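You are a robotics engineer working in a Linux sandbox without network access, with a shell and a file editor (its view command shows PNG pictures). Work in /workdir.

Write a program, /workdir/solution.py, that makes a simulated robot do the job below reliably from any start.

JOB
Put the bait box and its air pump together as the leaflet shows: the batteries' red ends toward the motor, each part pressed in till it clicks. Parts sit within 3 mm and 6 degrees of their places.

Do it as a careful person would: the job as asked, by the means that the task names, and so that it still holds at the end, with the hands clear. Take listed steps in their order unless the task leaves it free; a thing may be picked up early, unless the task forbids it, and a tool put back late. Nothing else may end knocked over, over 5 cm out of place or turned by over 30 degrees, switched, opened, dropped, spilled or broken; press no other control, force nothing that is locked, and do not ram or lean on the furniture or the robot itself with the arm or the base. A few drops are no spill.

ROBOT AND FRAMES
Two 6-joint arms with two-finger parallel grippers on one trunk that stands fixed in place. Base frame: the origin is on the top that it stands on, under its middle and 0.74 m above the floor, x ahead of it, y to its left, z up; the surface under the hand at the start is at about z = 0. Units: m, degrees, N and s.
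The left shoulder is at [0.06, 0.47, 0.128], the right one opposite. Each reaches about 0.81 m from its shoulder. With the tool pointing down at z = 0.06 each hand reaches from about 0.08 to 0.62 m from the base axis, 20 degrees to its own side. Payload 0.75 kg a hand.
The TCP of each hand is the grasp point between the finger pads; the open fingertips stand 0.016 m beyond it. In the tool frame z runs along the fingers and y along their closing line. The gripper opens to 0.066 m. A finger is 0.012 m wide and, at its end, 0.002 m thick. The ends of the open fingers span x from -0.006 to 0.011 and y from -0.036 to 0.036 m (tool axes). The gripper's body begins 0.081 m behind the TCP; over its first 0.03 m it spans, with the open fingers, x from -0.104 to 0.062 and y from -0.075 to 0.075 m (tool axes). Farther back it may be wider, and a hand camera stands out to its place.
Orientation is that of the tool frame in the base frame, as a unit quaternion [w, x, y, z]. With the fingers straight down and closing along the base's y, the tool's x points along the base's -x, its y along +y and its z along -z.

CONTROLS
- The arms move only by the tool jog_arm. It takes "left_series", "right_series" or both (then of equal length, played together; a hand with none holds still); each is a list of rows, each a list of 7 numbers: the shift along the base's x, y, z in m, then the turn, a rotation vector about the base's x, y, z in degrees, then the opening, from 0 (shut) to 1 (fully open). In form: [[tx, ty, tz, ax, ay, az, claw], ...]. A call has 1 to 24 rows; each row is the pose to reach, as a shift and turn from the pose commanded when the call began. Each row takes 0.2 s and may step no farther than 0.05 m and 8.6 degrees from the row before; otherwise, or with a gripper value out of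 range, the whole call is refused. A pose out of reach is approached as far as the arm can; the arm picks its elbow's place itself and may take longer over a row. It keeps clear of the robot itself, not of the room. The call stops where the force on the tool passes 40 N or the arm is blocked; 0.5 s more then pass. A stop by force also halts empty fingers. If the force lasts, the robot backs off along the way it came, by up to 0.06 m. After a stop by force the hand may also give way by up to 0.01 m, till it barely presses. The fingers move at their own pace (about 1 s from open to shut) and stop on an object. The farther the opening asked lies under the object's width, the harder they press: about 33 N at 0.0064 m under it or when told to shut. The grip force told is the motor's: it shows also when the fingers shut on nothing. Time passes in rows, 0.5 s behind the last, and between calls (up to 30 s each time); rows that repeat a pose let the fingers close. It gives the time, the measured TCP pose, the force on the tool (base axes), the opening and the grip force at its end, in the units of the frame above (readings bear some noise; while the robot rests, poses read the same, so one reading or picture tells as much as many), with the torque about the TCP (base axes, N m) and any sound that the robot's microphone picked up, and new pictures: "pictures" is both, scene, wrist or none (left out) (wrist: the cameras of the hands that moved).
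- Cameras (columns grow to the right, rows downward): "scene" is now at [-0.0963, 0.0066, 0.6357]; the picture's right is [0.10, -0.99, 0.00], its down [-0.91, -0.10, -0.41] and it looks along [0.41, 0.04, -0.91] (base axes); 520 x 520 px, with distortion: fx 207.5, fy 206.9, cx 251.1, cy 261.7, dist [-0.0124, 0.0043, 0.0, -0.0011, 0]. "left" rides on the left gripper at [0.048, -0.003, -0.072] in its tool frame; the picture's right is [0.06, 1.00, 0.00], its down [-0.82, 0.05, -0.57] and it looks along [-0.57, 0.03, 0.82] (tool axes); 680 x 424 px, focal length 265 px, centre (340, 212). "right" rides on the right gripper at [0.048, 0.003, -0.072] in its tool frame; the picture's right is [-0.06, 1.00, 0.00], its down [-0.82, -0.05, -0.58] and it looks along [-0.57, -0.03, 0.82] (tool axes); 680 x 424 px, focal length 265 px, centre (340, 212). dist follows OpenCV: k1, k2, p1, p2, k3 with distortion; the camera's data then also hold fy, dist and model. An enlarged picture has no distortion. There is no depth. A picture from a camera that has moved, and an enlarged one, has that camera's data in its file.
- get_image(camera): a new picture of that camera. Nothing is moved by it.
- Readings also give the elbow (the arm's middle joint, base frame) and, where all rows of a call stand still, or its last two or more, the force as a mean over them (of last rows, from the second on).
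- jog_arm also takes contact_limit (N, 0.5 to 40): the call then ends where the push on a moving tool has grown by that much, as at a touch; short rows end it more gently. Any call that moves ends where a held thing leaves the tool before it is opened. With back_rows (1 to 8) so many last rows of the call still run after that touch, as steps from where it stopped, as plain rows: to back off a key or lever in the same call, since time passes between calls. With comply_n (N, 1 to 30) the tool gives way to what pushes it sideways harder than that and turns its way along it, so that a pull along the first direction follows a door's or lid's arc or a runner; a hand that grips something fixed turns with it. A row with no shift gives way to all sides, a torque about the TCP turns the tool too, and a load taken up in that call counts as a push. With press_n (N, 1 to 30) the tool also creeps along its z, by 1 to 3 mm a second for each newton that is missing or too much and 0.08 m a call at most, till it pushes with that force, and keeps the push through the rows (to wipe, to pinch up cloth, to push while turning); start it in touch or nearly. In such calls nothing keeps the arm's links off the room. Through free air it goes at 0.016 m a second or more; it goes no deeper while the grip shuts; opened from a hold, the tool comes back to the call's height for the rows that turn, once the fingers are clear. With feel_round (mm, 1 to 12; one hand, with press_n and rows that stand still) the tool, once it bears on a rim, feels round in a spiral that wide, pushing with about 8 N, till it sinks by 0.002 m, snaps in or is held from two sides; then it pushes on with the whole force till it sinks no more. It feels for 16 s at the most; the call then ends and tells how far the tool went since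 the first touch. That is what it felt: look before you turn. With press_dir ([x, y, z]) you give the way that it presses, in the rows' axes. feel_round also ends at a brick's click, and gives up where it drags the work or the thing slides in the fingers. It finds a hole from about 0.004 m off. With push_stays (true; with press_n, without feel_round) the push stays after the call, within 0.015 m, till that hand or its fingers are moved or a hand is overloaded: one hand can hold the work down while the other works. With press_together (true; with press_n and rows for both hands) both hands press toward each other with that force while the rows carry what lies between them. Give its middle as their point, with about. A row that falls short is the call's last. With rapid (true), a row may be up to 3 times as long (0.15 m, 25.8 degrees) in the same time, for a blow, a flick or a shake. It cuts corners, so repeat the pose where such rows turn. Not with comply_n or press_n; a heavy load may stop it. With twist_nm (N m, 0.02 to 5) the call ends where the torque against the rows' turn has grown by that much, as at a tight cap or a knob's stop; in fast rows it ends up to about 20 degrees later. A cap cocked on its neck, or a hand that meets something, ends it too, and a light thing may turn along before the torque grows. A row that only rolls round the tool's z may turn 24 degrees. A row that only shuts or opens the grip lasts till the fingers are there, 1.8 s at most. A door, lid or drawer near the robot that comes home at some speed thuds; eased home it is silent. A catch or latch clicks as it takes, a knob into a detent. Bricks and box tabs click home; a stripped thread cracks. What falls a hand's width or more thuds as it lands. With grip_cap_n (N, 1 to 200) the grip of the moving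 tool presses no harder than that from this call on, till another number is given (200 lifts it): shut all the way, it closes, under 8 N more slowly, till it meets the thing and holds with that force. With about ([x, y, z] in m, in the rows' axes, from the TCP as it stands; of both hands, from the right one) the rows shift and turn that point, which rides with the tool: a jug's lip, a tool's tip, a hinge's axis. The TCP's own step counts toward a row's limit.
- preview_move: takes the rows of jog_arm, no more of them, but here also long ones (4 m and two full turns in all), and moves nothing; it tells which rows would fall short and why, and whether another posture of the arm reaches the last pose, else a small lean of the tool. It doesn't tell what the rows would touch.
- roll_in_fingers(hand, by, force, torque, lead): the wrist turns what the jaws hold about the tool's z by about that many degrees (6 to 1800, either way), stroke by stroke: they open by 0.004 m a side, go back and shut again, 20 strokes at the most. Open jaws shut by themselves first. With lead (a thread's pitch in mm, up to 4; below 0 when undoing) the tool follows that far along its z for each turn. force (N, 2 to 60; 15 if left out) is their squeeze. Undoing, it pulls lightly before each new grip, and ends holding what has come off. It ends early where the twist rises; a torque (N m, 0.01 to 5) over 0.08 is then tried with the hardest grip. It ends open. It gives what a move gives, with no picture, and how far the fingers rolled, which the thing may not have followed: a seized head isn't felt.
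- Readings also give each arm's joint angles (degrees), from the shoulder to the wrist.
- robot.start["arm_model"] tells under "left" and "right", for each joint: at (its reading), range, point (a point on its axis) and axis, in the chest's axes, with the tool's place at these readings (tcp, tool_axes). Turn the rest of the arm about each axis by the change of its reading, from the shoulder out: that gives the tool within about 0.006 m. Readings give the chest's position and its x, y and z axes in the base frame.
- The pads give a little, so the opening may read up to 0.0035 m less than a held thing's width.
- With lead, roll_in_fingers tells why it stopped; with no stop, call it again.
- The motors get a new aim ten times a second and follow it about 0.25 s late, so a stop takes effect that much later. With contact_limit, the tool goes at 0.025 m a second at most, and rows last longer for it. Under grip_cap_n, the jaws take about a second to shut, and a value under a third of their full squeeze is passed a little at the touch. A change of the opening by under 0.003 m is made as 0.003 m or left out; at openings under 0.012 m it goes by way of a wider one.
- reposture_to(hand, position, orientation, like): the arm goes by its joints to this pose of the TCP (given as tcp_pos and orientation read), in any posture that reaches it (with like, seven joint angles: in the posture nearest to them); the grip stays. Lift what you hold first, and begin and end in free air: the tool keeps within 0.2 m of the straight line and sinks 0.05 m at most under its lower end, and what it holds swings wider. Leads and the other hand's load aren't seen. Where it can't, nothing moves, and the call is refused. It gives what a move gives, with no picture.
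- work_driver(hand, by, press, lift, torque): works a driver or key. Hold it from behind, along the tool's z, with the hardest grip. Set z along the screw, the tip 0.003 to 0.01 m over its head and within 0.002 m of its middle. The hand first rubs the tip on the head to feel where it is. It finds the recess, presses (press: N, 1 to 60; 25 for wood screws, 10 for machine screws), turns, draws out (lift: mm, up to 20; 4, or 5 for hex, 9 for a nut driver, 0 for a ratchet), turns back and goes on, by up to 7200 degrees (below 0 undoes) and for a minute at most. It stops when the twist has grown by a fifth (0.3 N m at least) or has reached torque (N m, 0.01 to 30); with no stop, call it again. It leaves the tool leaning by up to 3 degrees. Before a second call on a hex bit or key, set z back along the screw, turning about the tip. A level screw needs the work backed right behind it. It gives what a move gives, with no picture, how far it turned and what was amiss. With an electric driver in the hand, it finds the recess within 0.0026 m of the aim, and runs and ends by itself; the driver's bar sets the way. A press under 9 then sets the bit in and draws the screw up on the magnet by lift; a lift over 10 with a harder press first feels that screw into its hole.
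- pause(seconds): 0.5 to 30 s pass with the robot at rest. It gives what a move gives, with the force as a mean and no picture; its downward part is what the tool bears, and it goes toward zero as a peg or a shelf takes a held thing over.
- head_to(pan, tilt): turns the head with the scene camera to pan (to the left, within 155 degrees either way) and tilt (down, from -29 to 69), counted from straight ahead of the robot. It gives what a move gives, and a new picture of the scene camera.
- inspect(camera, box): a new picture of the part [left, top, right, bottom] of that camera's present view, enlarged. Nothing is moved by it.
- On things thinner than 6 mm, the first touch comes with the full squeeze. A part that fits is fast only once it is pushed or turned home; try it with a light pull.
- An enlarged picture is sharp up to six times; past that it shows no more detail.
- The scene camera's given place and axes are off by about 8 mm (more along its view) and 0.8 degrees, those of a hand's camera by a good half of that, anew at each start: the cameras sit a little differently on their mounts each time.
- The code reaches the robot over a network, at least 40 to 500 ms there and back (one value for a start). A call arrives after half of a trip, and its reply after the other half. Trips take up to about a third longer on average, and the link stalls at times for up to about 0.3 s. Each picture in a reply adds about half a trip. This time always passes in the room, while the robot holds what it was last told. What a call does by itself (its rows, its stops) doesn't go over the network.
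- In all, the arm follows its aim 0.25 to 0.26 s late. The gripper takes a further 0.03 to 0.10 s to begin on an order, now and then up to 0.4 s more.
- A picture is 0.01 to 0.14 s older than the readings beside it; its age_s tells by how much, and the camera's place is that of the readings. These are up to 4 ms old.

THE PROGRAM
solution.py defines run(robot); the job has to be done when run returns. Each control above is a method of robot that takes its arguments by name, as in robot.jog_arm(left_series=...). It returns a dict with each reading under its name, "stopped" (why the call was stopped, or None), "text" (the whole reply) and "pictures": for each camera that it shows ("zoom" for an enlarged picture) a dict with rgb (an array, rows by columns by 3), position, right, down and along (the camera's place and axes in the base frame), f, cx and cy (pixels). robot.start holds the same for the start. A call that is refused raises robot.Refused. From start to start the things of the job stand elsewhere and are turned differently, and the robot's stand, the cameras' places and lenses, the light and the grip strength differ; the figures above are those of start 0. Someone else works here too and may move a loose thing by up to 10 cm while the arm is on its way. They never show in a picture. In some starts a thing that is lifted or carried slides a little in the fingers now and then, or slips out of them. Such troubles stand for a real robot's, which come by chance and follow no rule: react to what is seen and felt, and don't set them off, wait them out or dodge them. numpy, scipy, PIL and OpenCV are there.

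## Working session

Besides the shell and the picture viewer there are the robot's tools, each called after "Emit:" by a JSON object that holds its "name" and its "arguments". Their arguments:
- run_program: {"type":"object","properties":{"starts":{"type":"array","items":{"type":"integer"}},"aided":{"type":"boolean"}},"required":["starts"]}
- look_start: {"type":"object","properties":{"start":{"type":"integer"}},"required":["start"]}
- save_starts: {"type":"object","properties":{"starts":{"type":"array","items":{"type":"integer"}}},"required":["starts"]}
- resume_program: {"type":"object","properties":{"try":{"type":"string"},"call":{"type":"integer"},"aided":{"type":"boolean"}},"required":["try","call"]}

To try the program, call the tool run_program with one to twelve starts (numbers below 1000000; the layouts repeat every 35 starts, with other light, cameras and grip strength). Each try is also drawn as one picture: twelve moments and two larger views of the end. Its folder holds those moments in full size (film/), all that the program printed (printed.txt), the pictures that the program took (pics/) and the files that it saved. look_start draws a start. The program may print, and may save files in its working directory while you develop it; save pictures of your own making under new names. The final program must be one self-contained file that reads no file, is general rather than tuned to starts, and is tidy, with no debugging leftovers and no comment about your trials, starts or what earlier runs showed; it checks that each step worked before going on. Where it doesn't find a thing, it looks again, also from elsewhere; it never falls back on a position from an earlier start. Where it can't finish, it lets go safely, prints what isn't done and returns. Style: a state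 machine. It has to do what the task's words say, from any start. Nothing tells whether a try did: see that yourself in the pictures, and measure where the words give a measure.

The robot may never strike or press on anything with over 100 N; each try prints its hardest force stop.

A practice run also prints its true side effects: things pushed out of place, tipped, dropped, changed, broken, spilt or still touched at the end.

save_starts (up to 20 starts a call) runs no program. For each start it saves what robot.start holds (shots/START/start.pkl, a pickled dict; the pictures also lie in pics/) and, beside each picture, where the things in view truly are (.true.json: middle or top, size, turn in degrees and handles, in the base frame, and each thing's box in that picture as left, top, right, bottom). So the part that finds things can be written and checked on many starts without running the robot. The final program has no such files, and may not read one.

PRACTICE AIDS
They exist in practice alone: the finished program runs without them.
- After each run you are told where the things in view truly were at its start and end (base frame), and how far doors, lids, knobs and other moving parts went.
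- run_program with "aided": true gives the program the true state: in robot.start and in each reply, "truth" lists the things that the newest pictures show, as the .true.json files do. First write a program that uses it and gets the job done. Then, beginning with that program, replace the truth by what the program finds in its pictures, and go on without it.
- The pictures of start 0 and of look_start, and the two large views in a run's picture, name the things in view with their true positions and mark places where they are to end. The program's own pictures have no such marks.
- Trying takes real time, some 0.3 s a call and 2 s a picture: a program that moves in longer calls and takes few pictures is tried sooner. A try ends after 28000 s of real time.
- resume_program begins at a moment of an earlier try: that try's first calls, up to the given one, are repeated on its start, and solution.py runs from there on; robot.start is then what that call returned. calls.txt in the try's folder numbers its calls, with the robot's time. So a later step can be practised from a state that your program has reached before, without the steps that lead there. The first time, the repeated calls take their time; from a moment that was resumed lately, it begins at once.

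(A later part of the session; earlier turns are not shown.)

Emit:
{"name": "run_program", "arguments": {"starts": [144,146,147,148,149,151,152,153,154,155,156,157], "aided": true}}

```text
start 144: the program ran to its end; ended at 685 s after 659 calls; force stops 0; side effects: none; picture: runs/030_start144/film.png
truly, at the start (base frame, m): bait box middle [0.32, 0.063, 0.043], turned 24.0 degrees; bait box lid middle [0.245, 0.298, 0.019], turned -97.0 degrees; air pump middle [0.218, -0.19, 0.02], turned -35.0 degrees; battery middle [0.227, -0.341, 0.013], turned 131.0 degrees; battery middle [0.372, -0.098, 0.013], turned -106.0 degrees; battery cover middle [0.464, 0.266, 0.017], turned -169.0 degrees; air pipe middle [0.436, -0.302, 0.077], turned -93.0 degrees; parts stand middle [0.403, -0.251, 0.025], turned -93.0 degrees; bait box leaflet middle [0.579, -0.015, 0.133], turned -90.0 degrees
truly, at the end (base frame, m): bait box middle [0.193, 0.014, 0.043], turned 75.0 degrees; bait box lid middle [0.193, 0.014, 0.097], turned -105.0 degrees; air pump middle [0.23, 0.004, 0.12], turned -105.0 degrees; battery cover middle [0.236, 0.025, 0.119], turned 75.0 degrees; air pipe middle [0.182, -0.046, 0.094], turned -105.0 degrees; hatch plug middle [0.182, 0.071, 0.1], turned -154.0 degrees; parts stand middle [0.405, -0.252, 0.025], turned -91.0 degrees
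All parts are clicked in.
| box(l1) set_down | lid(l0) | pump(r25) set_down | pump(r18) press | battery(r3)x2 catch13 catch16 | cover(l1) | pipe(r1) | plug(l15) finish calls 659

start 146: the program ran to its end; ended at 705 s after 644 calls; force stops 0; side effects: none; picture: runs/030_start146/film.png
truly, at the start (base frame, m): bait box middle [0.337, 0.016, 0.043], turned 85.0 degrees; bait box lid middle [0.221, 0.273, 0.019], turned 147.0 degrees; air pump middle [0.239, -0.216, 0.02], turned -170.0 degrees; battery middle [0.152, -0.109, 0.013], turned -89.0 degrees; battery middle [0.499, 0.144, 0.013], turned -4.0 degrees; battery cover middle [0.442, 0.437, 0.017], turned 144.0 degrees; air pipe middle [0.466, -0.261, 0.077], turned -69.0 degrees; hatch plug middle [0.419, 0.248, 0.015], turned 85.0 degrees; parts stand middle [0.414, -0.227, 0.025], turned -69.0 degrees; bait box leaflet middle [0.649, 0.04, 0.133], turned -90.0 degrees
truly, at the end (base frame, m): bait box middle [0.335, 0.013, 0.043], turned 85.0 degrees; bait box lid middle [0.335, 0.013, 0.097], turned -95.0 degrees; air pump middle [0.372, 0.01, 0.12], turned -95.0 degrees; battery cover middle [0.374, 0.032, 0.119], turned -95.0 degrees; air pipe middle [0.334, -0.048, 0.094], turned -95.0 degrees; hatch plug middle [0.313, 0.067, 0.1], turned -101.0 degrees; parts stand middle [0.415, -0.226, 0.025], turned -68.0 degrees
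All parts are clicked in.
| lid(l2) refit+ refit-x2 !the lid has moved! recover search refit-x2 | lid(l2) | pump(r22) set_down | pump(r2) !the right arm stopped in row 5 (right hand): the held thing left the t! recover search refit-x2 | pump(r6) press | battery(l5) !the left arm stopped in row 5 (left hand): the held thing left the too! recover search refit-x2 | battery(l5) | battery(r2) | cover(l5) | pipe(r7) | plug(l30) finish calls 644

start 147: the program ran to its end; ended at 810 s after 731 calls; force stops 0; side effects: none; picture: runs/030_start147/film.png
truly, at the start (base frame, m): bait box middle [0.293, -0.008, 0.043], turned -88.0 degrees; bait box lid middle [0.278, 0.303, 0.019], turned 94.0 degrees; air pump middle [0.172, -0.208, 0.02], turned 23.0 degrees; battery middle [0.164, -0.015, 0.013], turned -55.0 degrees; battery middle [0.466, 0.051, 0.013], turned 44.0 degrees; battery cover middle [0.459, 0.198, 0.017], turned -175.0 degrees; air pipe middle [0.407, -0.238, 0.077], turned -62.0 degrees; hatch plug middle [0.492, -0.029, 0.015], turned 76.0 degrees; parts stand middle [0.353, -0.211, 0.025], turned -62.0 degrees; bait box leaflet middle [0.65, 0.039, 0.133], turned -92.0 degrees
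truly, at the end (base frame, m): bait box middle [0.291, -0.007, 0.043], turned -87.0 degrees; bait box lid middle [0.291, -0.007, 0.097], turned -87.0 degrees; air pump middle [0.329, -0.005, 0.12], turned -87.0 degrees; battery cover middle [0.328, 0.017, 0.119], turned 93.0 degrees; air pipe middle [0.299, -0.068, 0.094], turned -87.0 degrees; hatch plug middle [0.263, 0.044, 0.1], turned 110.0 degrees; parts stand middle [0.354, -0.211, 0.025], turned -61.0 degrees
All parts are clicked in.
| lid(l2) !the left arm stopped in row 5 (left hand): the held thing left the too! recover search refit-x2 | lid(l3) !the left arm stopped in row 5 (left hand): the held thing left the too! recover search refit-x2 | lid(l6) | pump(r21) set_down | pump(r2) press | battery(l9) | battery(l18) !the left arm stopped in row 5 (left hand): the held thing left the too! recover search | battery(l18) set_down | battery(l5) | cover(l5) catch20 catch18 catch19 catch20 | pipe(r3) | plug(r48) finish calls 731

start 148: the program ran to its end; ended at 835 s after 587 calls; force stops 0; side effects: none; picture: runs/030_start148/film.png
truly, at the start (base frame, m): bait box middle [0.217, -0.062, 0.043], turned 144.0 degrees; bait box lid middle [0.207, 0.217, 0.019], turned -23.0 degrees; air pump middle [0.211, -0.273, 0.02], turned 171.0 degrees; battery middle [0.498, -0.138, 0.013], turned -27.0 degrees; battery middle [0.439, -0.065, 0.013], turned -156.0 degrees; battery cover middle [0.521, 0.218, 0.017], turned 175.0 degrees; air pipe middle [0.443, -0.351, 0.077], turned -96.0 degrees; hatch plug middle [0.461, 0.09, 0.015], turned -83.0 degrees; parts stand middle [0.414, -0.298, 0.025], turned -96.0 degrees
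truly, at the end (base frame, m): bait box middle [0.215, -0.063, 0.043], turned 144.0 degrees; bait box lid middle [0.215, -0.063, 0.097], turned -36.0 degrees; air pump middle [0.238, -0.032, 0.12], turned -36.0 degrees; battery cover middle [0.22, -0.019, 0.119], turned 144.0 degrees; air pipe middle [0.267, -0.095, 0.094], turned -36.0 degrees; hatch plug middle [0.158, -0.054, 0.1], turned -115.0 degrees; parts stand middle [0.415, -0.298, 0.025], turned -95.0 degrees
All parts are clicked in.
| lid(l5) | pump(r24) set_down | pump(l23) !the left arm stopped in row 7 (left hand): the held thing left the too! recover search refit-x18 | pump(r0) press | battery(r3) !the right arm stopped in row 5 (right hand): the held thing left the t! recover search | battery(r1) refit- | battery(r1) refit- | cover(l4) | pipe(r1) | plug(l35) finish calls 587

start 149: the program ran to its end; ended at 74 s after 43 calls; force stops 0; side effects: none; picture: runs/030_start149/film.png
truly, at the start (base frame, m): bait box middle [0.214, 0.046, 0.043], turned 163.0 degrees; bait box lid middle [0.569, 0.378, 0.019], turned 8.0 degrees; air pump middle [0.219, -0.122, 0.02], turned -163.0 degrees; battery middle [0.285, -0.405, 0.013], turned 4.0 degrees; battery middle [0.455, -0.084, 0.013], turned -52.0 degrees; battery cover middle [0.43, 0.052, 0.017], turned 77.0 degrees; air pipe middle [0.415, -0.288, 0.077], turned -108.0 degrees; hatch plug middle [0.324, 0.187, 0.015], turned 175.0 degrees; parts stand middle [0.396, -0.229, 0.025], turned -108.0 degrees; bait box leaflet middle [0.649, 0.04, 0.133], turned -90.0 degrees
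truly, at the end (base frame, m): bait box middle [0.214, 0.046, 0.043], turned 163.0 degrees; bait box lid middle [0.667, 0.387, 0.019], turned 7.0 degrees; air pump middle [0.219, -0.122, 0.02], turned -163.0 degrees; battery middle [0.285, -0.405, 0.013], turned 4.0 degrees; battery middle [0.455, -0.084, 0.013], turned -52.0 degrees; battery cover middle [0.43, 0.052, 0.017], turned 77.0 degrees; air pipe middle [0.415, -0.288, 0.077], turned -108.0 degrees; hatch plug middle [0.324, 0.187, 0.015], turned 175.0 degrees; parts stand middle [0.396, -0.229, 0.025], turned -108.0 degrees
Not clicked in: lid, pump, battery, battery, cover, pipe, plug. Last trouble: no hand can bring the lid to its place.
| lid(l1) refit-x2 !the lid has moved! recover search refit-x4 finish calls 43

start 151: the program ran to its end; ended at 657 s after 558 calls; force stops 0; side effects: none; picture: runs/030_start151/film.png
truly, at the start (base frame, m): bait box middle [0.203, 0.109, 0.043], turned -18.0 degrees; bait box lid middle [0.477, 0.459, 0.019], turned 153.0 degrees; air pump middle [0.174, -0.336, 0.02], turned 141.0 degrees; battery middle [0.134, -0.063, 0.013], turned -78.0 degrees; battery middle [0.315, -0.082, 0.013], turned -157.0 degrees; battery cover middle [0.421, 0.174, 0.017], turned 41.0 degrees; air pipe middle [0.393, -0.296, 0.077], turned -112.0 degrees; hatch plug middle [0.357, 0.286, 0.015], turned -122.0 degrees; parts stand middle [0.379, -0.236, 0.025], turned -112.0 degrees
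truly, at the end (base frame, m): bait box middle [0.201, 0.107, 0.043], turned -19.0 degrees; bait box lid middle [0.201, 0.107, 0.097], turned -19.0 degrees; air pump middle [0.214, 0.143, 0.12], turned -19.0 degrees; battery cover middle [0.193, 0.15, 0.119], turned 161.0 degrees; air pipe middle [0.261, 0.091, 0.094], turned -19.0 degrees; hatch plug middle [0.143, 0.099, 0.1], turned -81.0 degrees; parts stand middle [0.38, -0.237, 0.025], turned -112.0 degrees
All parts are clicked in.
| lid(l0) | pump(r18) set_down | pump(l0) press | battery(l0) | battery(r0) set_down | battery(l1) | cover(l0) | pipe(r11) | plug(l30) finish calls 558

start 152: the program ran to its end; ended at 614 s after 579 calls; force stops 0; side effects: none; picture: runs/030_start152/film.png
truly, at the start (base frame, m): bait box middle [0.222, 0.022, 0.043], turned -7.0 degrees; bait box lid middle [0.176, 0.257, 0.019], turned 66.0 degrees; air pump middle [0.22, -0.244, 0.02], turned 85.0 degrees; battery middle [0.391, -0.121, 0.013], turned 171.0 degrees; battery middle [0.251, -0.107, 0.013], turned 32.0 degrees; battery cover middle [0.411, 0.128, 0.017], turned -152.0 degrees; air pipe middle [0.449, -0.294, 0.077], turned -71.0 degrees; hatch plug middle [0.43, -0.041, 0.015], turned 75.0 degrees; parts stand middle [0.399, -0.258, 0.025], turned -71.0 degrees; bait box leaflet middle [0.649, 0.04, 0.133], turned -90.0 degrees
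truly, at the end (base frame, m): bait box middle [0.197, 0.02, 0.043], turned 16.0 degrees; bait box lid middle [0.197, 0.02, 0.097], turned -164.0 degrees; air pump middle [0.207, -0.017, 0.12], turned -164.0 degrees; battery cover middle [0.229, -0.011, 0.119], turned 16.0 degrees; air pipe middle [0.14, -0.001, 0.094], turned -164.0 degrees; hatch plug middle [0.24, 0.059, 0.1], turned 91.0 degrees; parts stand middle [0.4, -0.258, 0.025], turned -70.0 degrees
All parts are clicked in.
| box(r14) set_down | lid(l1) | pump(r17) press | battery(r0) | battery(r14) set_down refit+ | battery(r2) | cover(l0) | pipe(r1) | plug(r2) finish calls 579

start 153: the program ran to its end; ended at 681 s after 608 calls; force stops 0; side effects: none; picture: runs/030_start153/film.png
truly, at the start (base frame, m): bait box middle [0.193, 0.001, 0.043], turned 0.0 degrees; bait box lid middle [0.254, 0.228, 0.019], turned 74.0 degrees; air pump middle [0.152, -0.161, 0.02], turned -21.0 degrees; battery middle [0.257, -0.288, 0.013], turned -48.0 degrees; battery middle [0.338, 0.029, 0.013], turned 175.0 degrees; battery cover middle [0.445, -0.017, 0.017], turned 141.0 degrees; air pipe middle [0.455, -0.206, 0.077], turned -79.0 degrees; hatch plug middle [0.425, 0.12, 0.015], turned 111.0 degrees; parts stand middle [0.411, -0.163, 0.025], turned -79.0 degrees; bait box leaflet middle [0.649, 0.04, 0.133], turned -90.0 degrees
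truly, at the end (base frame, m): bait box middle [0.181, 0.034, 0.043], turned 75.0 degrees; bait box lid middle [0.181, 0.034, 0.097], turned -105.0 degrees; air pump middle [0.218, 0.024, 0.12], turned -105.0 degrees; battery cover middle [0.223, 0.045, 0.119], turned 75.0 degrees; air pipe middle [0.17, -0.027, 0.094], turned -105.0 degrees; hatch plug middle [0.169, 0.091, 0.1], turned 97.0 degrees; parts stand middle [0.412, -0.163, 0.025], turned -79.0 degrees
All parts are clicked in.
| lid(l1) refit-x3 !the lid has moved! recover search refit-x2 | box(l1) refit- set_down | lid(l0) catch8 | pump(r24) set_down | pump(r18) press | battery(l1) | battery(r3) | cover(l7) refit- | pipe(r3) catch9 | plug(l30) finish calls 608

start 154: the program ran to its end; ended at 543 s after 525 calls; force stops 0; side effects: none; picture: runs/030_start154/film.png
truly, at the start (base frame, m): bait box middle [0.197, 0.097, 0.043], turned 160.0 degrees; bait box lid middle [0.269, 0.343, 0.019], turned -12.0 degrees; air pump middle [0.32, -0.35, 0.02], turned 47.0 degrees; battery middle [0.415, -0.225, 0.013], turned 65.0 degrees; battery middle [0.406, 0.025, 0.013], turned -89.0 degrees; battery cover middle [0.504, 0.32, 0.017], turned 173.0 degrees; air pipe middle [0.323, -0.172, 0.077], turned -64.0 degrees; hatch plug middle [0.409, 0.143, 0.015], turned 74.0 degrees; parts stand middle [0.27, -0.143, 0.025], turned -64.0 degrees; bait box leaflet middle [0.655, 0.02, 0.133], turned -89.0 degrees
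truly, at the end (base frame, m): bait box middle [0.195, 0.095, 0.043], turned 160.0 degrees; bait box lid middle [0.195, 0.095, 0.097], turned -19.0 degrees; air pump middle [0.207, 0.13, 0.12], turned -19.0 degrees; battery cover middle [0.187, 0.138, 0.119], turned 161.0 degrees; air pipe middle [0.254, 0.079, 0.094], turned -18.0 degrees; hatch plug middle [0.137, 0.087, 0.1], turned -6.0 degrees; parts stand middle [0.271, -0.144, 0.025], turned -63.0 degrees
All parts are clicked in.
| lid(l0) | pump(r25) set_down | pump(l21) | battery(l5) | battery(r5) set_down | battery(l0) | cover(l1) | pipe(r11) | plug(l30) finish calls 525

start 155: the program ran to its end; ended at 769 s after 570 calls; force stops 0; side effects: none; picture: runs/030_start155/film.png
truly, at the start (base frame, m): bait box middle [0.296, 0.001, 0.043], turned -90.0 degrees; bait box lid middle [0.306, 0.269, 0.019], turned -167.0 degrees; air pump middle [0.111, -0.232, 0.02], turned -93.0 degrees; battery middle [0.556, -0.247, 0.013], turned 127.0 degrees; battery middle [0.123, -0.046, 0.013], turned -150.0 degrees; battery cover middle [0.417, 0.472, 0.017], turned 140.0 degrees; air pipe middle [0.353, -0.244, 0.077], turned -76.0 degrees; hatch plug middle [0.485, -0.123, 0.015], turned 35.0 degrees; parts stand middle [0.307, -0.204, 0.025], turned -76.0 degrees
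truly, at the end (base frame, m): bait box middle [0.293, -0.004, 0.043], turned -89.0 degrees; bait box lid middle [0.293, -0.004, 0.097], turned -89.0 degrees; air pump middle [0.331, -0.003, 0.12], turned -89.0 degrees; battery cover middle [0.331, 0.019, 0.119], turned -90.0 degrees; air pipe middle [0.298, -0.065, 0.094], turned -89.0 degrees; hatch plug middle [0.267, 0.048, 0.1], turned 66.0 degrees; parts stand middle [0.308, -0.204, 0.025], turned -75.0 degrees
All parts are clicked in.
| lid(l2) | pump(r15) !the right arm would fall short! recover | pump(r24) set_down | pump(r18) set_down | pump(r3) press | battery(r2) | battery(r7) | cover(l5) | pipe(r3) catch9 | plug(r44) finish calls 570

start 156: the program ran to its end; ended at 1282 s after 1189 calls; force stops 0; side effects: none; picture: runs/030_start156/film.png
truly, at the start (base frame, m): bait box middle [0.396, -0.079, 0.043], turned 74.0 degrees; bait box lid middle [0.263, 0.214, 0.019], turned 3.0 degrees; air pump middle [0.064, -0.159, 0.02], turned -9.0 degrees; battery middle [0.57, -0.304, 0.013], turned 175.0 degrees; battery middle [0.262, -0.215, 0.013], turned -82.0 degrees; battery cover middle [0.53, 0.297, 0.017], turned 73.0 degrees; air pipe middle [0.377, -0.379, 0.077], turned -108.0 degrees; hatch plug middle [0.187, -0.02, 0.015], turned 141.0 degrees; parts stand middle [0.359, -0.32, 0.025], turned -108.0 degrees
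truly, at the end (base frame, m): bait box middle [0.349, -0.08, 0.043], turned 65.0 degrees; bait box lid middle [0.349, -0.08, 0.097], turned -115.0 degrees; air pump middle [0.384, -0.097, 0.12], turned -115.0 degrees; battery cover middle [0.393, -0.077, 0.119], turned 65.0 degrees; air pipe middle [0.327, -0.138, 0.094], turned -115.0 degrees; hatch plug middle [0.348, -0.022, 0.1], turned 114.0 degrees; parts stand middle [0.359, -0.32, 0.025], turned -107.0 degrees
All parts are clicked in.
| lid(l1) set_down | lid(r3) | pump(r24) set_down | pump(r19) set_down | pump(r0) catch5 | battery(r2) | battery(r7) | cover(l1) set_down | cover(r4) | pipe(r3) catch54 refit+ !the box is not where it was! recover refit+ search catch73 catch2 catch11 catch10 catch9x2 !the pipe caught on an edge! recover catch61 !the pipe caught on an edge! recover catch68 !the pipe caught on an edge! recover catch61 !the pipe caught on an edge! recover set_down refit- search | pipe(r23) set_down | pipe(r16) !the right arm would fall short! recover | pipe(r40) set_down | pipe(r16) set_down | pipe(r16) refit+x2 | pipe(r5) | plug(r54) finish calls 1189

start 157: the program ran to its end; ended at 853 s after 677 calls; force stops 0; side effects: none; picture: runs/030_start157/film.png
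truly, at the start (base frame, m): bait box middle [0.178, -0.01, 0.043], turned 94.0 degrees; bait box lid middle [0.201, 0.293, 0.019], turned 76.0 degrees; air pump middle [0.415, -0.12, 0.02], turned 126.0 degrees; battery middle [0.065, -0.207, 0.013], turned 161.0 degrees; battery middle [0.322, -0.371, 0.013], turned 47.0 degrees; battery cover middle [0.379, 0.093, 0.017], turned 21.0 degrees; air pipe middle [0.307, -0.287, 0.077], turned -104.0 degrees; hatch plug middle [0.357, 0.267, 0.015], turned 167.0 degrees; parts stand middle [0.285, -0.23, 0.025], turned -104.0 degrees
truly, at the end (base frame, m): bait box middle [0.175, -0.015, 0.043], turned 93.0 degrees; bait box lid middle [0.175, -0.015, 0.097], turned -87.0 degrees; air pump middle [0.213, -0.013, 0.12], turned -87.0 degrees; battery cover middle [0.212, 0.009, 0.119], turned -87.0 degrees; air pipe middle [0.183, -0.076, 0.094], turned -87.0 degrees; hatch plug middle [0.147, 0.035, 0.1], turned -130.0 degrees; parts stand middle [0.286, -0.231, 0.025], turned -104.0 degrees
All parts are clicked in.
| lid(l0) refit-x2 search refit-x2 | lid(l0) | pump(r24) set_down | pump(r20) set_down | pump(r1) press | battery(r1)x2 set_down | battery(r3) | cover(l4) catch17 | pipe(r1) | plug(l10) finish calls 677
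```

```bash
cd /workdir && cat src/g_plan.py
```

```text
# ---------------------------------------------------------------- holds and seats, in mm

PAD = np.array([3, 0, 8]) * MM
LEANS = (0, 15, -15, 30, -30, 42, -42)
HAND_POINTS, HAND_CORNERS = Body('hand', HAND).shell(0.02), Body('hand', HAND).corners()


def hand_balls(*openings):
    """Centres and radii of balls that cover the hand with its fingers at these openings, in the tool's frame."""
    fingers = np.vstack([Finger(side, opening).shell() for side in (1, -1) for opening in openings])
    return np.vstack([np.c_[fingers, np.zeros(len(fingers))], np.c_[HAND_POINTS, np.full(len(HAND_POINTS), 0.006)]])


@dataclass(eq=False)
class Hold:
    """The tool's pose in a part's frame, the width between the fingers, and how far they open to come and go."""
    frame: np.ndarray
    width: float
    opening: float
    lift: float = 0.045
    toll: float = 0.0

    def __post_init__(self):
        self.balls = hand_balls(self.width, self.opening)


def holds(pad, closing, width, leans=LEANS, towards=-Z, spare=20, **rest):
    """Holds with the pads at a point, leaned about the closing line, with the hand either way round."""
    result = []
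    for lean, side in itertools.product(leans, (1, -1)):
        fingers = turn(lean * DEG * closing) @ towards
        axes = np.c_[np.cross(side * closing, fingers), side * closing, fingers]
        frame = pose(np.array(pad) * MM - axes @ PAD, axes)
        result.append(Hold(frame, width * MM, min((width + spare) * MM, OPEN), **rest))
    return result


def presses(x, y, z, yaws=range(0, 180, 30), opening=0):
    """Holds with the fingertips on a spot."""
    return [hold for yaw in yaws for hold in holds((x, y, z + 8), turn(yaw * DEG * Z) @ Y, opening, LEANS[:3], spare=0)]


def seats(x, y, z, yaws=(0,)):
    return np.array([pose(np.array([x, y, z]) * MM, turn(yaw * DEG * Z)) for yaw in yaws])


HOLDS = {
    'box': holds((0, 66, 70), Y, 8) + holds((0, -66, 70), Y, 8),
    'lid': holds((10, -14, 26), X, 12),
    'pump': holds((54, 0, 28), Y, 40) + holds((61, 11, 41), X, 42, (-33, -39, -45, -51, -57))
            + holds((48, 8, 22), Z, 44, (0, 20, -20), towards=-Y),
    'battery': holds((0, 0, 0), Y, 26) + holds((0, 0, 0), X, 50, toll=0.5),
    'cover': holds((0, 0, 20), Y, 40),
    'pipe': holds((0, 58, 132), X, 14, lift=0.08)
            + [hold for side in (1, -1) for hold in (
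                *holds((3.5 * side, 0, 96), side * Y, 6, (35, 45, 55, 90, 125, 135, 145), lift=0.08, toll=5),
                *holds((3.5 * side, 0, 60), side * Y, 6, (55, 90, 125), toll=5),
                *holds((3 * side, 0, 12), side * Y, 16, (55, 90, 125), toll=5),
                *holds((3 * side, 15, 133), Z, 14, (0, 20, -20, 45, -45), towards=-side * X, toll=1),
                *holds((3 * side, 64, 126), Z, 28, (0, 30, -30), towards=-side * X, toll=2))],
    'plug': [hold for yaw in range(0, 180, 30) for hold in holds((0, 0, 22), turn(yaw * DEG * Z) @ X, 21.5, LEANS[:5])],
}
PRESSES = {'lid': presses(10, -6, 38), 'pump': presses(3, 0, 10), 'battery': presses(0, 0, 12.4, [0], opening=8),
           'cover': presses(0, 0, 33.5), 'pipe': presses(0, 66, 140), 'plug': presses(0, 0, 29)}
SEATS = {
    'lid': ('box', [seats(0, 0, 78, (0, 180))]),
    'pump': ('lid', [seats(0, 38, 14)]),
    'battery': ('pump', [seats(5.5, 0, 23), seats(-49.5, 0, 23)]),
    'cover': ('pump', [seats(-22, 0, 10, (0, 180))]),
    'pipe': ('pump', [seats(61, -66, -68)]),
    'plug': ('lid', [seats(-52, -26, 6, range(0, 360, 30))]),
}
IN_STAND = pose(0.0088 * Z, turn(-3 * DEG * X))
RESTS = {'pump': [pose(), pose(0.02 * Z, turn(90 * DEG * X))], 'battery': [pose(0.013 * Z)],
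         'pipe': [*(pose((-0.08 * side, 0, 0.008), turn(side * 90 * DEG * Y)) for side in (1, -1)),
                  pose(0.14 * Z, turn(np.pi * Y))]}
RELAY, HOPELESS = 2.0, 50.0
GRAZE = 3 * MM  # how much lower than the top of the table a fingertip may be aimed
SHRUG = np.array([0, -1, 0, 0, 1, 0]) * DEG
LOW_THINGS = Body('low things', [block(OTHER, (-100, 800), (-600, 600), (-40, 40))])
RELAY_GRID = np.arange(0.12, 0.46, 0.05), np.arange(-0.33, 0.34, 0.055), range(0, 360, 30)
SITE_GRID = np.arange(0.15, 0.33, 0.025), np.arange(-0.15, 0.11, 0.025), range(0, 180, 15)


# ---------------------------------------------------------------- planning

def clearance(points, radii, bodies, table=True, ample=0.04):
    """The least gap, up to an ample one, that balls round the points of each row leave to the table and the bodies."""
    flat, reach = points.reshape(-1, 3), ample + np.max(radii)
    x, y, z = flat.T.copy()
    gaps = z + GRAZE if table else np.full(len(flat), reach)
    for body in bodies:
        low, high = body.corners().min(0) - reach, body.corners().max(0) + reach
        near = np.nonzero((x > low[0]) & (x < high[0]) & (y > low[1]) & (y < high[1]) & (z < high[2]))[0]
        if len(near):
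            gaps[near] = np.minimum(gaps[near], body.distance(flat[near]))
    return np.minimum((gaps.reshape(points.shape[:-1]) - radii).min(-1), ample)


def arm_clearance(arm, tools, balls, bodies):
    """The gap that the forearm, and balls that ride on the tool, leave at each tool pose."""
    elbows, wrists = arm.kinematics.forearm(tools)
    forearm = np.stack([elbows + share * (wrists - elbows) for share in np.linspace(0.4, 1, 5)], -2)
    return np.minimum(clearance(carry(tools, balls[..., :3]), balls[..., 3], bodies), clearance(forearm, 0.045, bodies))


def strain(arm, tools):
    """How awkward these tool poses are for an arm; infinite where it can't take them."""
    angles, spare = arm.kinematics.solve(tools)
    low, high = arm.kinematics.limits.T
    room = np.minimum(angles - low, high - angles) / DEG - (5, 5, 0, 14, 9, 14)
    lean = np.arccos(np.clip(-tools[..., 2, 2], -1, 1)) / DEG
    cost = (lean / 35) ** 2 + (np.maximum(0.07 - spare, 0) / 0.035) ** 2 + (angles[..., 3] / (70 * DEG)) ** 2
    cost += (np.maximum(1 - room / 12, 0) ** 2).sum(-1) + (np.maximum(40 - angles[..., 4] / DEG, 0) / 15) ** 2
    for frame, toll in arm.shunned:
        near = norm(tools[..., :3, 3] - frame[:3, 3]) < 0.03
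        aligned = (tools[..., :3, :3] * frame[:3, :3]).sum((-1, -2)) > 2.95
        cost += np.where(near & aligned, toll, 0)
    able = (spare > 0.012) & (room > 0).all(-1) & (angles[..., 4] > 15 * DEG) & (np.abs(angles[..., 3]) < 100 * DEG)
    return np.where(able & (lean < 62) & (np.abs(tools[..., 2, 1]) < 0.35), cost, np.inf)


def effort(arms, choices, frames, bodies=()):
    """The cost of taking or setting down a part, indexed by arm, by the part's pose and by hold.

    It covers the hand in touch, standing off and lifted, and how near it comes to any bodies given.
    """
    tools = np.array(frames)[:, None] @ np.array([hold.frame for hold in choices])
    stations = np.array([tools, tools @ STAND_OFF, np.array([pose(hold.lift * Z) for hold in choices]) @ tools])
    costs = np.array([strain(arm, stations).max(0) for arm in arms]) + [hold.toll for hold in choices]
    costs[:, (tools[..., 2, :3] @ HAND_CORNERS.T).min(-1) + tools[..., 2, 3] < 0.007] = np.inf
    for arm, table in zip(arms, costs) if bodies else ():
        able = np.nonzero(np.isfinite(table))
        if len(able[0]):
            balls = np.array([hold.balls for hold in choices])[able[1]]
            gaps = arm_clearance(arm, stations[:, able[0], able[1]], balls, bodies).min(0)
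            table[able] += np.where(gaps > 0.001, (np.maximum(0.012 - gaps, 0) / 0.008) ** 2, np.inf)
    return costs


@dataclass
class Transfer:
    """One arm carries a part to a goal in one hold."""
    cost: float = np.inf
    arm: Arm = None
    hold: Hold = None
    goal: np.ndarray = None


def cheapest(arms, choices, costs, goals):
    a, g, h = np.unravel_index(costs.argmin(), costs.shape)
    return Transfer(costs[a, g, h], arms[a], choices[h], goals[g]) if np.isfinite(costs.min()) else Transfer()


def free_places(name, bodies, xs, ys, yaws):
    """Resting poses of a part on a grid that leave a gap to all bodies, and a cost for narrow gaps."""
    grid = itertools.product(xs, ys, yaws, RESTS.get(name, [pose()]))
    frames = np.array([pose((x, y, 0), turn(yaw * DEG * Z)) @ rest for x, y, yaw, rest in grid])
    shell = Body(name, SHAPES[name]).shell(0.03)
    gaps = clearance(carry(frames, shell), 0, bodies, table=False, ample=0.06)
    return frames[gaps > 0.015], ((0.06 - gaps[gaps > 0.015]) / 0.025) ** 2


def relay_costs(there, tolls, finish):
    """By arm, place and hold: the cost of setting a part down and going on from there, in up to three more holds."""
    for _ in range(3):
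        costs = there + ((there + finish).min((0, 2)) + tolls + RELAY)[:, None]
        finish = np.minimum(finish, costs.min(1, keepdims=True, initial=np.inf) + RELAY)
    return costs


def next_transfer(arms, name, source, goals, bodies):
    """The transfer that brings a part to one of its goals or, if that is easier, to a place on the way."""
    choices = HOLDS[name]
    take, put = (effort(arms, choices, frames, bodies) for frames in ([source], goals))
    direct = cheapest(arms, choices, take + put, goals)
    if direct.cost < take.min() + put.min() + RELAY + 1 or np.isinf(take.min() + put.min()):
        return direct
    places, tolls = free_places(name, bodies, *RELAY_GRID)
    finish = put.min(1, keepdims=True)
    rough = relay_costs(effort(arms, choices, places), tolls, finish)
    ranks = np.argsort(rough, axis=1)[:, :6]
    likely = np.unique(ranks[np.isfinite(np.take_along_axis(rough, ranks, 1))])
    if not len(likely):
        return direct
    costs = relay_costs(effort(arms, choices, places[likely], bodies), tolls[likely], finish)
    return min(direct, cheapest(arms, choices, take + costs, places[likely]), key=lambda transfer: transfer.cost)


def seats_on(lids, name, slot=0):
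    """The poses that a part may end in, for each pose that the lid may end in."""
    if name == 'lid':
        return lids[:, None]
    parent, slots = SEATS[name]
    return seats_on(lids, parent)[:, :1] @ slots[slot]


def outlook(arms, lids, parts):
    """For each pose that the lid might end in, a rough cost of bringing the parts there."""
    total = np.zeros(len(lids))
    for part in parts:
        choices, goals = HOLDS[part.name], np.swapaxes(seats_on(lids, part.name), 0, 1)[:2]
        take = effort(arms, choices, [part.frame])
        put = np.min([effort(arms, choices, frames) for frames in goals], 0)
        by_relay = np.inf if part.name == 'pipe' else put.min((0, 2)) + RELAY + 2
        total += np.minimum(np.minimum((take + put).min((0, 2)), by_relay), HOPELESS)
        if part.name not in ('lid', 'pipe'):
            grip = carry(part.frame, choices[0].frame[:3, 3])
            local = np.einsum('kji,kj->ki', lids[:, :3, :3], grip - lids[:, :3, 3])
            total += (np.maximum(0.11 - SHAPES['box'][0].distance(local * (1, 1, 0)), 0) / 0.035) ** 2
    return total


def rehearsal(arms, lid, parts, others):
    """The full cost of bringing the parts, in their order, to a lid that ends at this pose."""
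    built, total = [Body('box', SHAPES['box'], shifted(lid, -lid[2, 3] * Z))], 0
    for k, part in enumerate(parts):
        goals = seats_on(lid[None], part.name, sum(body.name == part.name for body in built))[0]
        transfer = next_transfer(arms, part.name, part.frame, goals, [*others, *built, *parts[k + 1:]])
        total += min(transfer.cost, HOPELESS)
        built.append(part.at(goals[0]))
    return total


def best_site(arms, box, parts, others, movable):
    """Where the box should stand for the work: a transfer, which has no arm if it can stay, and the lid's seat."""
    bodies = [*parts, *others]
    places, tolls = free_places('box', bodies, *SITE_GRID)
    places, tolls = np.concatenate([[box], places]), np.r_[0, tolls + 5 + 4 * norm(places[:, :3, 3] - box[:3, 3])]
    lid_seats = SEATS['lid'][1][0]
    costs = np.array([tolls + outlook(arms, places @ seat, parts) for seat in lid_seats])
    take = effort(arms, HOLDS['box'], [box], bodies)
    tried = []
    for side, k in zip(*np.unravel_index(np.argsort(costs, axis=None), costs.shape)):
        lid, transfer = places[k] @ lid_seats[side], Transfer(0, goal=box)
        if len(tried) > 7 or any(cost < costs[side, k] + 12 for cost, *_ in tried):
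            break
        if k and (not movable or any(norm(difference(lid, other) * AS_LENGTH) < 0.05 for *_, other in tried)):
            continue
        if k:
            goals = places[k] @ seats(0, 0, 0, (0, 180))
            transfer = cheapest(arms, HOLDS['box'], take + effort(arms, HOLDS['box'], goals, bodies), goals)
        if transfer.cost < 5:
            tried.append((tolls[k] + rehearsal(arms, lid, parts, others), transfer, lid))
    _, transfer, lid = min(tried, key=lambda trial: trial[0])
    return transfer, inverse(transfer.goal) @ lid


def spaced(arm, corners):
    """Postures along straight lines in joint space, about one row of a jog apart."""
    postures = []
    for first, last in zip(corners, corners[1:]):
        tools = [arm.links_at(first + share * (last - first))[-1] for share in np.linspace(0, 1, 9)]
        steps = np.array([difference(after, before) for before, after in zip(tools, tools[1:])])
        count = int(8 * max(norm(steps[:, :3]).max() / 0.03, norm(steps[:, 3:]).max() / (6.5 * DEG)) + 0.98)
        postures += [first + (last - first) * (k + 1) / count for k in range(count)]
    return postures or [corners[-1]]


def ways_up(arm, angles):
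    """Ways that lead up from a posture, straight at first and then from the shoulder, each with its height."""
    low, high = arm.kinematics.limits.T
    low, high = np.minimum(low + 0.1, angles), np.maximum(high - 0.1, angles)
    for rise, shrug in ((0, 0), (0, 8), (0, 18), (0, 32), (0.06, 0), (0.06, 18), (0.12, 0), (0.12, 18)):
        above, spare = arm.kinematics.solve(shifted(arm.kinematics.tool(angles), rise * Z))
        if spare > 0.03 or not rise:
            yield rise + 0.006 * shrug, [angles, *np.clip([above, above + shrug * SHRUG], low, high)]


def route(arm, goal, bodies):
    """Postures that bring the tool to the goal, going as high as it takes to keep clear."""
    balls = hand_balls(arm.read('grip_width'))
    if arm.load:
        balls = np.vstack([balls, np.pad(arm.load.body.at(arm.load.place).shell(), ((0, 0), (0, 1)))])

    def gaps(tools):
        return np.array([arm_clearance(arm, np.array(tools), balls, group) for group in (bodies, [LOW_THINGS])]).T

    end_gaps, best, best_slack = gaps([arm.tool.frame, goal]), None, -np.inf
    pairs = itertools.product(ways_up(arm, arm.angles), ways_up(arm, arm.posture_for(goal)))
    for (_, out), (_, back) in sorted(pairs, key=lambda pair: pair[0][0] + pair[1][0]):
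        postures = spaced(arm, out + back[::-1])
        ramp = 0.004 * np.arange(len(postures))[:, None]
        need = np.minimum(0.03, np.minimum(end_gaps[0] + ramp, end_gaps[1] + ramp[::-1]))
        found = gaps([arm.links_at(angles)[-1] for angles in postures])
        slack = ((found - need) / (np.maximum(need, 0) + 0.01)).min()
        if slack > best_slack:
            best, best_slack = postures, slack
        if slack > -0.12:
            break
    return best
```

```bash
cd /workdir && cut -c1-220 runs/030_start149/log.txt | tail -70; cat src/c_parts.py src/e_kin.py
```

```text
  look 3 scene: 
  locate box [212  43   0]/[  0   0 -17] 1.0s
  look 4 scene: box 1.00/664 d7.9,0.4 x0
  locate lid [563 380   0]/[0 0 9] 1.2s
  look 5 scene: lid 0.99/863 d10.2,0.3 x1
  locate lid [563 380   0]/[0 0 9] 3.2s
  look 6 scene: 
  locate pump [ 230 -150   20]/[  19 -117 -117] 0.8s
  look 7 scene: pump 0.92/628 d1.4,0.1 x0
  locate cover [429  53   0]/[ 0  0 78] 0.3s
  look 8 scene: cove 1.00/384 d0.1,0.2 x0
  locate plug [321 187   0]/[0 0 0] 0.3s
  look 9 scene: plug 1.00/208 d0.8,0.1 x0
  locate battery [457 -83  13]/[  0   0 -52] 0.6s
  look 10 scene: batt 0.83/156 d0.4,0.2 x0
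  locate battery False 0.2s
  look 11 scene: 
  locate pipe False 0.2s
  locate battery False 0.2s
  look 12 scene: 
  locate pipe False 0.3s
  locate battery [ 290 -406   13]/[0 0 4] 0.7s
  look 13 scene: batt 0.94/184 d0.1,0.1 x0
  locate pipe [ 384 -278    8]/[  -2    2 -107] 4.4s
  look 14 scene: pipe 0.99/356 d4.5,0.7 x0
  look 15 left: fing 0.98/177 d1.9,0.1 x0; AGAIN; box 0.96/400 d0.7,0.1 x0; lid 1.00/328 d3.0,0.3 x0; cove 1.00/384 d1.1,0.1 x2; plug 0.98/176 d1.4,0.1 x2; batt 0.67/124 d0.9,0.4 x1; pipe 0.65/68 d1.0,0.1 x0
  look 16 left: fing 0.83/150 d0.1,0.0 x0; box 0.92/492 d2.4,0.4 x1; pump 0.84/632 d4.1,0.2 x2; cove 1.00/204 d1.0,0.2 x2; plug 1.00/176 d1.9,0.0 x1; batt 0.88/196 d0.8,0.1 x0; pipe 0.74/92 d0.6,0.1 x0
  look 17 left: fing 0.96/164 d0.1,0.0 x0; box 0.90/176 d1.3,0.2 x0; lid 0.94/584 d0.8,0.3 x1; cove 1.00/184 d1.2,0.1 x0; plug 0.84/148 d0.8,0.1 x3
  look 18 right: fing 1.00/179 d3.9,0.2 x1; AGAIN; pump 0.93/640 d1.5,0.3 x0; cove 1.00/384 d1.6,0.4 x0; batt 0.81/168 d0.4,0.1 x0; batt 0.97/112 d0.3,0.0 x0; box 0.96/348 d1.7,0.1 x1; lid 0.99/636 d1.9,0.1 x0
  look 19 right: fing 0.99/179 d0.1,0.0 x0; box 0.98/628 d1.0,0.1 x0; lid 0.94/232 d1.6,0.1 x0; pump 0.90/668 d1.0,0.1 x1; plug 0.93/112 d0.8,0.0 x0; batt 0.89/192 d0.8,0.2 x1
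  look 20 right: fing 0.97/165 d0.1,0.0 x0; box 0.98/184 d1.7,0.2 x0; pump 0.93/164 d0.5,0.0 x0; cove 1.00/212 d1.6,0.1 x1; pipe 0.88/328 d1.5,0.8 x3
  TRUTH bait box [214  46  43] y163 t0; bait box lid [569 378  19] y8 t0; air pump [ 219 -122   20] y-163 t90; battery [ 285 -405   13] y4 t0; battery [455 -84  13] y-52 t0; battery cover [430  52  17] y77 t0; air pipe [
== CHOOSE   call 26 t 43 
== TAKE lid left call 26 t 43 
  hold 1 from [570 386   0]/[0 0 9] to [217  49  78]/[  0   0 163] seat
  look 21 scene: lid 0.99/810 d1.3,0.1 x0
  look 22 left: lid 0.95/511 d3.4,0.4 x3
  look 23 scene: NO-lid 0.20/156 d2.7,0.8 x151
  look 24 left: NO-lid 0.11/54 d2.9,0.2 x8
  refit lid False [0. 0. 0. 0. 0. 0.]
  look 25 scene: 
  refit lid False [0. 0. 0. 0. 0. 0.]
  look 26 left: 
  TROUBLE the lid has moved
== RECOVER lid left call 35 t 59 
== SEARCH lid left call 37 t 64 
  locate lid False 2.4s
  look 27 left: 
  refit lid False [0. 0. 0. 0. 0. 0.]
  look 28 left: 
  refit lid False [0. 0. 0. 0. 0. 0.]
  look 29 left: 
  look 30 scene: box 0.99/660 d2.5,0.1 x0; pump 0.91/620 d0.6,0.0 x0; cove 1.00/384 d0.5,0.0 x0; plug 0.98/204 d0.9,0.0 x0; batt 0.79/148 d0.2,0.1 x0; pipe 0.93/156 d0.7,0.1 x0
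  look 31 scene: box 1.00/292 d1.0,0.1 x0; cove 1.00/80 d0.5,0.0 x0; plug 1.00/208 d0.7,0.0 x0
  look 32 scene: pump 0.91/620 d0.8,0.0 x0; batt 0.85/116 d0.1,0.1 x0; batt 0.90/180 d0.1,0.0 x0; pipe 0.98/352 d1.2,0.1 x0
  locate lid False 0.1s
  look 33 scene: 
  refit lid False [0. 0. 0. 0. 0. 0.]
  look 34 scene: 
  refit lid False [0. 0. 0. 0. 0. 0.]
  look 35 scene: 
  locate lid [667 396   0]/[0 0 8] 0.7s
  look 36 scene: lid 0.99/858 d0.2,0.1 x0
  locate lid [667 396   0]/[0 0 8] 6.1s
  look 37 scene: 
  TRUTH bait box [214  46  43] y163 t0; bait box lid [667 387  19] y7 t0; air pump [ 219 -122   20] y-163 t90; battery [ 285 -405   13] y4 t0; battery [455 -84  13] y-52 t0; battery cover [430  52  17] y77 t0; air pipe [
== CHOOSE lid left call 43 t 69 
== FINISH lid left call 43 t 69 
Not clicked in: lid, pump, battery, battery, cover, pipe, plug. Last trouble: no hand can bring the lid to its place.
| lid(l1) refit-x2 !the lid has moved! recover search refit-x4 finish calls 43

# ---------------------------------------------------------------- the parts, in mm

def cradle(x, wings):
    """A black end wall of a battery bay with its low side walls."""
    return [block(DARK, (x - 1.5, x + 1.5), (-16, 16), (10, 30)),
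            *(block(DARK, np.add(wings, x), (side * 13.6, side * 16), (10, 24)) for side in (1, -1))]


SHAPES = {
    'box': [block(PALE, (-100, 100), (-70, 70), (0, 84), corner=14, bevel=4),
            *(block(OTHER, (-66, 66), (68 * side, 70.2 * side), (0, 60), traced=False) for side in (1, -1))],
    'lid': [block(GREEN, (-101, 101), (-71, 71), (7, 14), corner=13,
                  holes=(post(GREEN, -52, -26, (6.99, 14.01), 45), post(GREEN, 61, -28, (6.99, 14.01), 23))),
            block(GREEN, (4, 16), (-40, 2), (11, 38), bevel=3),
            block(GREEN, (-85.5, 85.5), (14.5, 61.5), (14, 18.5), traced=False,
                  holes=(block(GREEN, (-83.3, 83.3), (16.7, 59.3), (13.99, 18.51)),))],
    'pump': [block(YELLOW, (-82, 82), (-20, 20), (0, 10), bevel=2),
             block(YELLOW, (40, 82), (-20, 20), (10, 44), bevel=4),
             post(OTHER, 61, 0, (44, 55), 6, traced=False),
             *cradle(-77, (0, 9.5)), *cradle(-22, (-9.5, 9.5)), *cradle(33, (-9.5, 0))],
    'battery': [roller(OTHER, (-25, -23.4), 25), roller(BLUE, (-23.4, 10.6), 26), roller(RED, (10.6, 21.7), 26),
                roller(OTHER, (21.7, 23), 25), roller(OTHER, (23, 25), 7, traced=False)],
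    'cover': [block(DARK, (-60, 60), (-20, 20), (0, 33.5), bevel=0.8)],
    'plug': [post(RED, 0, 0, (0, 8), 42, bevel=0.6), post(RED, 0, 0, (8, 11), 54, bevel=0.6),
             post(RED, 0, 0, (11, 29), 21.5, bevel=0.6)],
    'pipe': [block(PALE, (-7, 7), (-7, 73), (126, 140), bevel=3), post(PALE, 0, 66, (112, 126), 14),
             post(PALE, 0, 0, (29, 126), 6), post(OTHER, 0, 0, (24, 29), 9, traced=False),
             post(BLUE, 0, 0, (0, 24), 16)],
    'stand': [block(WOOD, (-120, 20), (-45, 45), (0, 8)), block(WOOD, (-20, 20), (-20, 20), (0, 50)),
              *(Solid(WOOD, (x, y, 11), (8, 7, 6)) for x in (-105, -65) for y in (-37.5, -10.5, 10.5, 37.5))],
    'leaflet': [Solid(PALE, (0, 70, 133), (420, 4, 302), axes=turn(-28 * DEG * X))],
}

HAND = [block(ROBOT, (-22, 26), (-75, 75), (-112, -76)), block(ROBOT, (-104, -22), (-22, 22), (-135, -81)),
        block(ROBOT, (26, 62), (-10, 10), (-92, -62)), block(ROBOT, (-32, 32), (-32, 32), (-215, -112))]
POLE = [post(ROBOT, 0, 0, (0, 50), 100), Solid(ROBOT, (-85, 0, 210), (64, 64, 440), axes=turn(-22 * DEG * Y))]
MOUNT = [post(ROBOT, 45, 0, (0, 12), 240), post(ROBOT, 60, 0, (12, 170), 200)]
FIXTURES = [Body('pole', POLE), Body('mount', MOUNT, pose(0.47 * Y)), Body('mount', MOUNT, pose(-0.47 * Y))]


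class Finger:
    """The outline that one fingertip shows to its own hand's camera."""
    traced, holes, colour = True, (), DARK
    CORNERS = np.array([[-17.8, 4.5, -30], [-1.4, 0, 16], [8.4, 0, 16], [8.4, 1.9, 16], [14.7, 14.5, -14]]) * MM
    HULLS = (np.array([[-1.4, 0, 16], [8.4, 0, 16], [-1.4, 2, 16], [8.4, 2, 16], [-26, 6, -52], [-26, 26, -52],
                       [21, 5, -40], [21, 25, -40]]) * MM,
             np.array([[x, y, z] for x, z in ((20, -37), (27, -47), (30, -54), (27, -61), (10, -60))
                       for y in (5, 26.5)]) * MM)

    def __init__(self, side, opening):
        self.corners, *self.hulls = [(points + opening / 2 * Y) * (1, side, 1)
                                     for points in (self.CORNERS, *self.HULLS)]

    def outline(self, eye, step, hollow=False):
        points, normals = [], []
        for first, last in (self.corners[:2], self.corners[1:3], self.corners[3:]):
            share = np.linspace(0.08, 0.92, int(norm(last - first) / step))[:, None]
            points.append(first + share * (last - first))
            normal = unit(np.cross(last - first, points[-1] - eye))
            normals.append(normal * np.sign(normal @ (first - self.corners.mean(0)))[:, None])
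        return np.vstack(points), np.vstack(normals)

    def hit(self, eye, rays):
        return np.full(len(rays), np.inf)

    def shell(self):
        tip, root = self.hulls[0][:4], self.hulls[0][[4, 6, 5, 7]]
        return np.vstack([tip + share * (root - tip) for share in np.linspace(0, 1.2, 10)])



# ---------------------------------------------------------------- what is believed about poses

EXACT = spread(0, 0)


class Belief:
    """One Kalman filter over all links: the arms' errors, the cameras' mounts and the poses of the things."""

    def __init__(self):
        self.links, self.covariance = [], np.zeros((0, 0))

    def enrol(self, link):
        self.links.append(link)
        self.covariance = np.pad(self.covariance, (0, 6))
        return slice(len(self.covariance) - 6, len(self.covariance))

    def correct(self, slopes, prior, step, evidence):
        """Take in a fit that began with this prior and moved by this step."""
        gain = self.covariance @ slopes.T @ prior
        self.covariance -= gain @ (np.linalg.inv(prior) - np.linalg.inv(prior + evidence)) @ gain.T
        self.covariance = (self.covariance + self.covariance.T) / 2
        for link in self.links:
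            error = gain[link.rows] @ step
            link.place = link.place @ pose(error[:3], turn(error[3:]))


class Link:
    """A frame that hangs at an uncertain place on its parent and may move on from there in a known way."""

    def __init__(self, belief, parent, place, covariance):
        self.belief, self.motion, self.pivot = belief, pose(), np.zeros(3)
        self.rows = belief.enrol(self)
        self.hang(parent, place, covariance)

    def hang(self, parent, place, covariance):
        """Forget the old place; the covariance is given in the parent's axes."""
        self.parent, self.place = parent, place
        self.fade(0.0)
        self.loosen(covariance)

    def fade(self, memory):
        self.belief.covariance[self.rows] *= memory
        self.belief.covariance[:, self.rows] *= memory

    def loosen(self, covariance):
        """Allow for more shift, and for more turn about the pivot."""
        axes = np.kron(np.eye(2), self.place[:3, :3].T)
        axes[:3, 3:] = np.cross(self.pivot, self.place[:3, :3]).T
        self.belief.covariance[self.rows, self.rows] += axes @ covariance @ axes.T

    @property
    def origin(self):
        return self.parent.frame @ self.place if self.parent else self.place

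    @property
    def frame(self):
        return self.origin @ self.motion

    def slopes(self, pivot):
        """How a point that rides on the link shifts, and the link turns, with each error of the belief."""
        result = self.parent.slopes(pivot) if self.parent else np.zeros((6, len(self.belief.covariance)))
        origin = self.origin
        axes = origin[:3, :3]
        result[:, self.rows] = np.block([[axes, np.cross(axes.T, pivot - origin[:3, 3]).T], [0 * axes, axes]])
        return result


class Camera(Link):
    colour_cast = 0


class Thing(Link):
    """A part or an obstacle. Its parent is a hand, the part that it sits in, or None on the table."""

    def __init__(self, belief, name):
        super().__init__(belief, None, pose(), EXACT)
        self.name, self.found, self.doubted = name, False, False
        self.seat, self.seated = None, False

    @property
    def root(self):
        """The thing on the table or in a hand that this one rides on, or the thing itself."""
        return self.parent.root if isinstance(self.parent, Thing) else self

    def put(self, parent, frame, covariance):
        self.hang(parent, inverse(parent.frame) @ frame if parent else frame, covariance)

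    @property
    def body(self):
        return Body(self.name, SHAPES[self.name], self.frame)


# ---------------------------------------------------------------- arm kinematics

DOWN = np.diag([-1.0, 1.0, -1.0])


def pointing(yaw, pitch=0.0):
    """Tool axes: fingers down, then leaned by pitch about the closing line, then turned by yaw."""
    return turn(yaw * Z) @ turn(-pitch * Y) @ DOWN


def chain(places, angles):
    """The frames of an arm's six links, the last of which is the tool's."""
    steps = [place @ pose(axes=turn(axis * angle)) for place, axis, angle in zip(places, Kinematics.AXES, angles)]
    return list(itertools.accumulate(steps, np.matmul))


class Kinematics:
    """The ideal arm: swing, shoulder, elbow, forearm roll, wrist pitch and spin, sized by the robot's own model."""
    AXES = (Z, Y, Y, Z, Y, Z)

    def __init__(self, model, chest):
        joints = [0, 1, 3, 4, 5, 6]
        shoulder, elbow, wrist = np.array(model['point'])[[1, 3, 5]]
        self.shoulder = shoulder + chest
        self.upper, self.fore, self.hand = norm(np.diff([shoulder, elbow, wrist, model['tcp']], axis=0))
        outward = np.cross(model['axis'][1], Z)
        crank = np.arctan2((elbow - shoulder) @ outward, (elbow - shoulder)[2]) - model['at'][1] * DEG
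        self.limits = np.radians(model['range'])[joints] + crank * np.c_[[0, 1, -1, 0, 0, 0]]
        self.places = [pose(self.shoulder), *(pose(length * Z) for length in (0, self.upper, self.fore, 0, self.hand))]

    def tool(self, angles):
        return chain(self.places, angles)[-1]

    def levers(self, angles):
        """How fast the tool rises as each joint turns."""
        links = chain(self.places, angles)
        return np.array([np.cross(link[:3, :3] @ axis, links[-1][:3, 3] - link[:3, 3])[2]
                         for link, axis in zip(links, self.AXES)])

    def solve(self, tools):
        """Joint angles for tool poses, elbow up and wrist unflipped, and the reach that the arm has to spare."""
        fingers, closing = tools[..., :3, 2], tools[..., :3, 1]
        wrist = tools[..., :3, 3] - self.hand * fingers - self.shoulder
        swing, flat, span = np.arctan2(wrist[..., 1], wrist[..., 0]), norm(wrist[..., :2]), norm(wrist)
        lift = np.arccos(np.clip((self.upper ** 2 + span ** 2 - self.fore ** 2) / (2 * self.upper * span), -1, 1))
        bend = np.arccos(np.clip((span ** 2 - self.upper ** 2 - self.fore ** 2) / (2 * self.upper * self.fore), -1, 1))
        upper = np.arctan2(flat, wrist[..., 2]) - lift
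        across = np.stack([-np.sin(swing), np.cos(swing), 0 * swing], -1)
        along = np.stack([np.sin(upper + bend) * np.cos(swing), np.sin(upper + bend) * np.sin(swing),
                          np.cos(upper + bend)], -1)
        hinge = unit(np.cross(along, fingers))
        roll = np.arctan2((np.cross(across, hinge) * along).sum(-1), (across * hinge).sum(-1))
        spin = np.arctan2((np.cross(hinge, closing) * fingers).sum(-1), (hinge * closing).sum(-1))
        pitch = np.arccos(np.clip((along * fingers).sum(-1), -1, 1))
        return np.stack([swing, upper, bend, roll, pitch, spin], -1), self.upper + self.fore - span

    def forearm(self, tools):
        """Where the elbow and the wrist are at these tool poses."""
        swing, upper = np.moveaxis(self.solve(tools)[0][..., :2], -1, 0)
        way = np.stack([np.sin(upper) * np.cos(swing), np.sin(upper) * np.sin(swing), np.cos(upper)], -1)
        return self.shoulder + self.upper * way, tools[..., :3, 3] - self.hand * tools[..., :3, 2]
```

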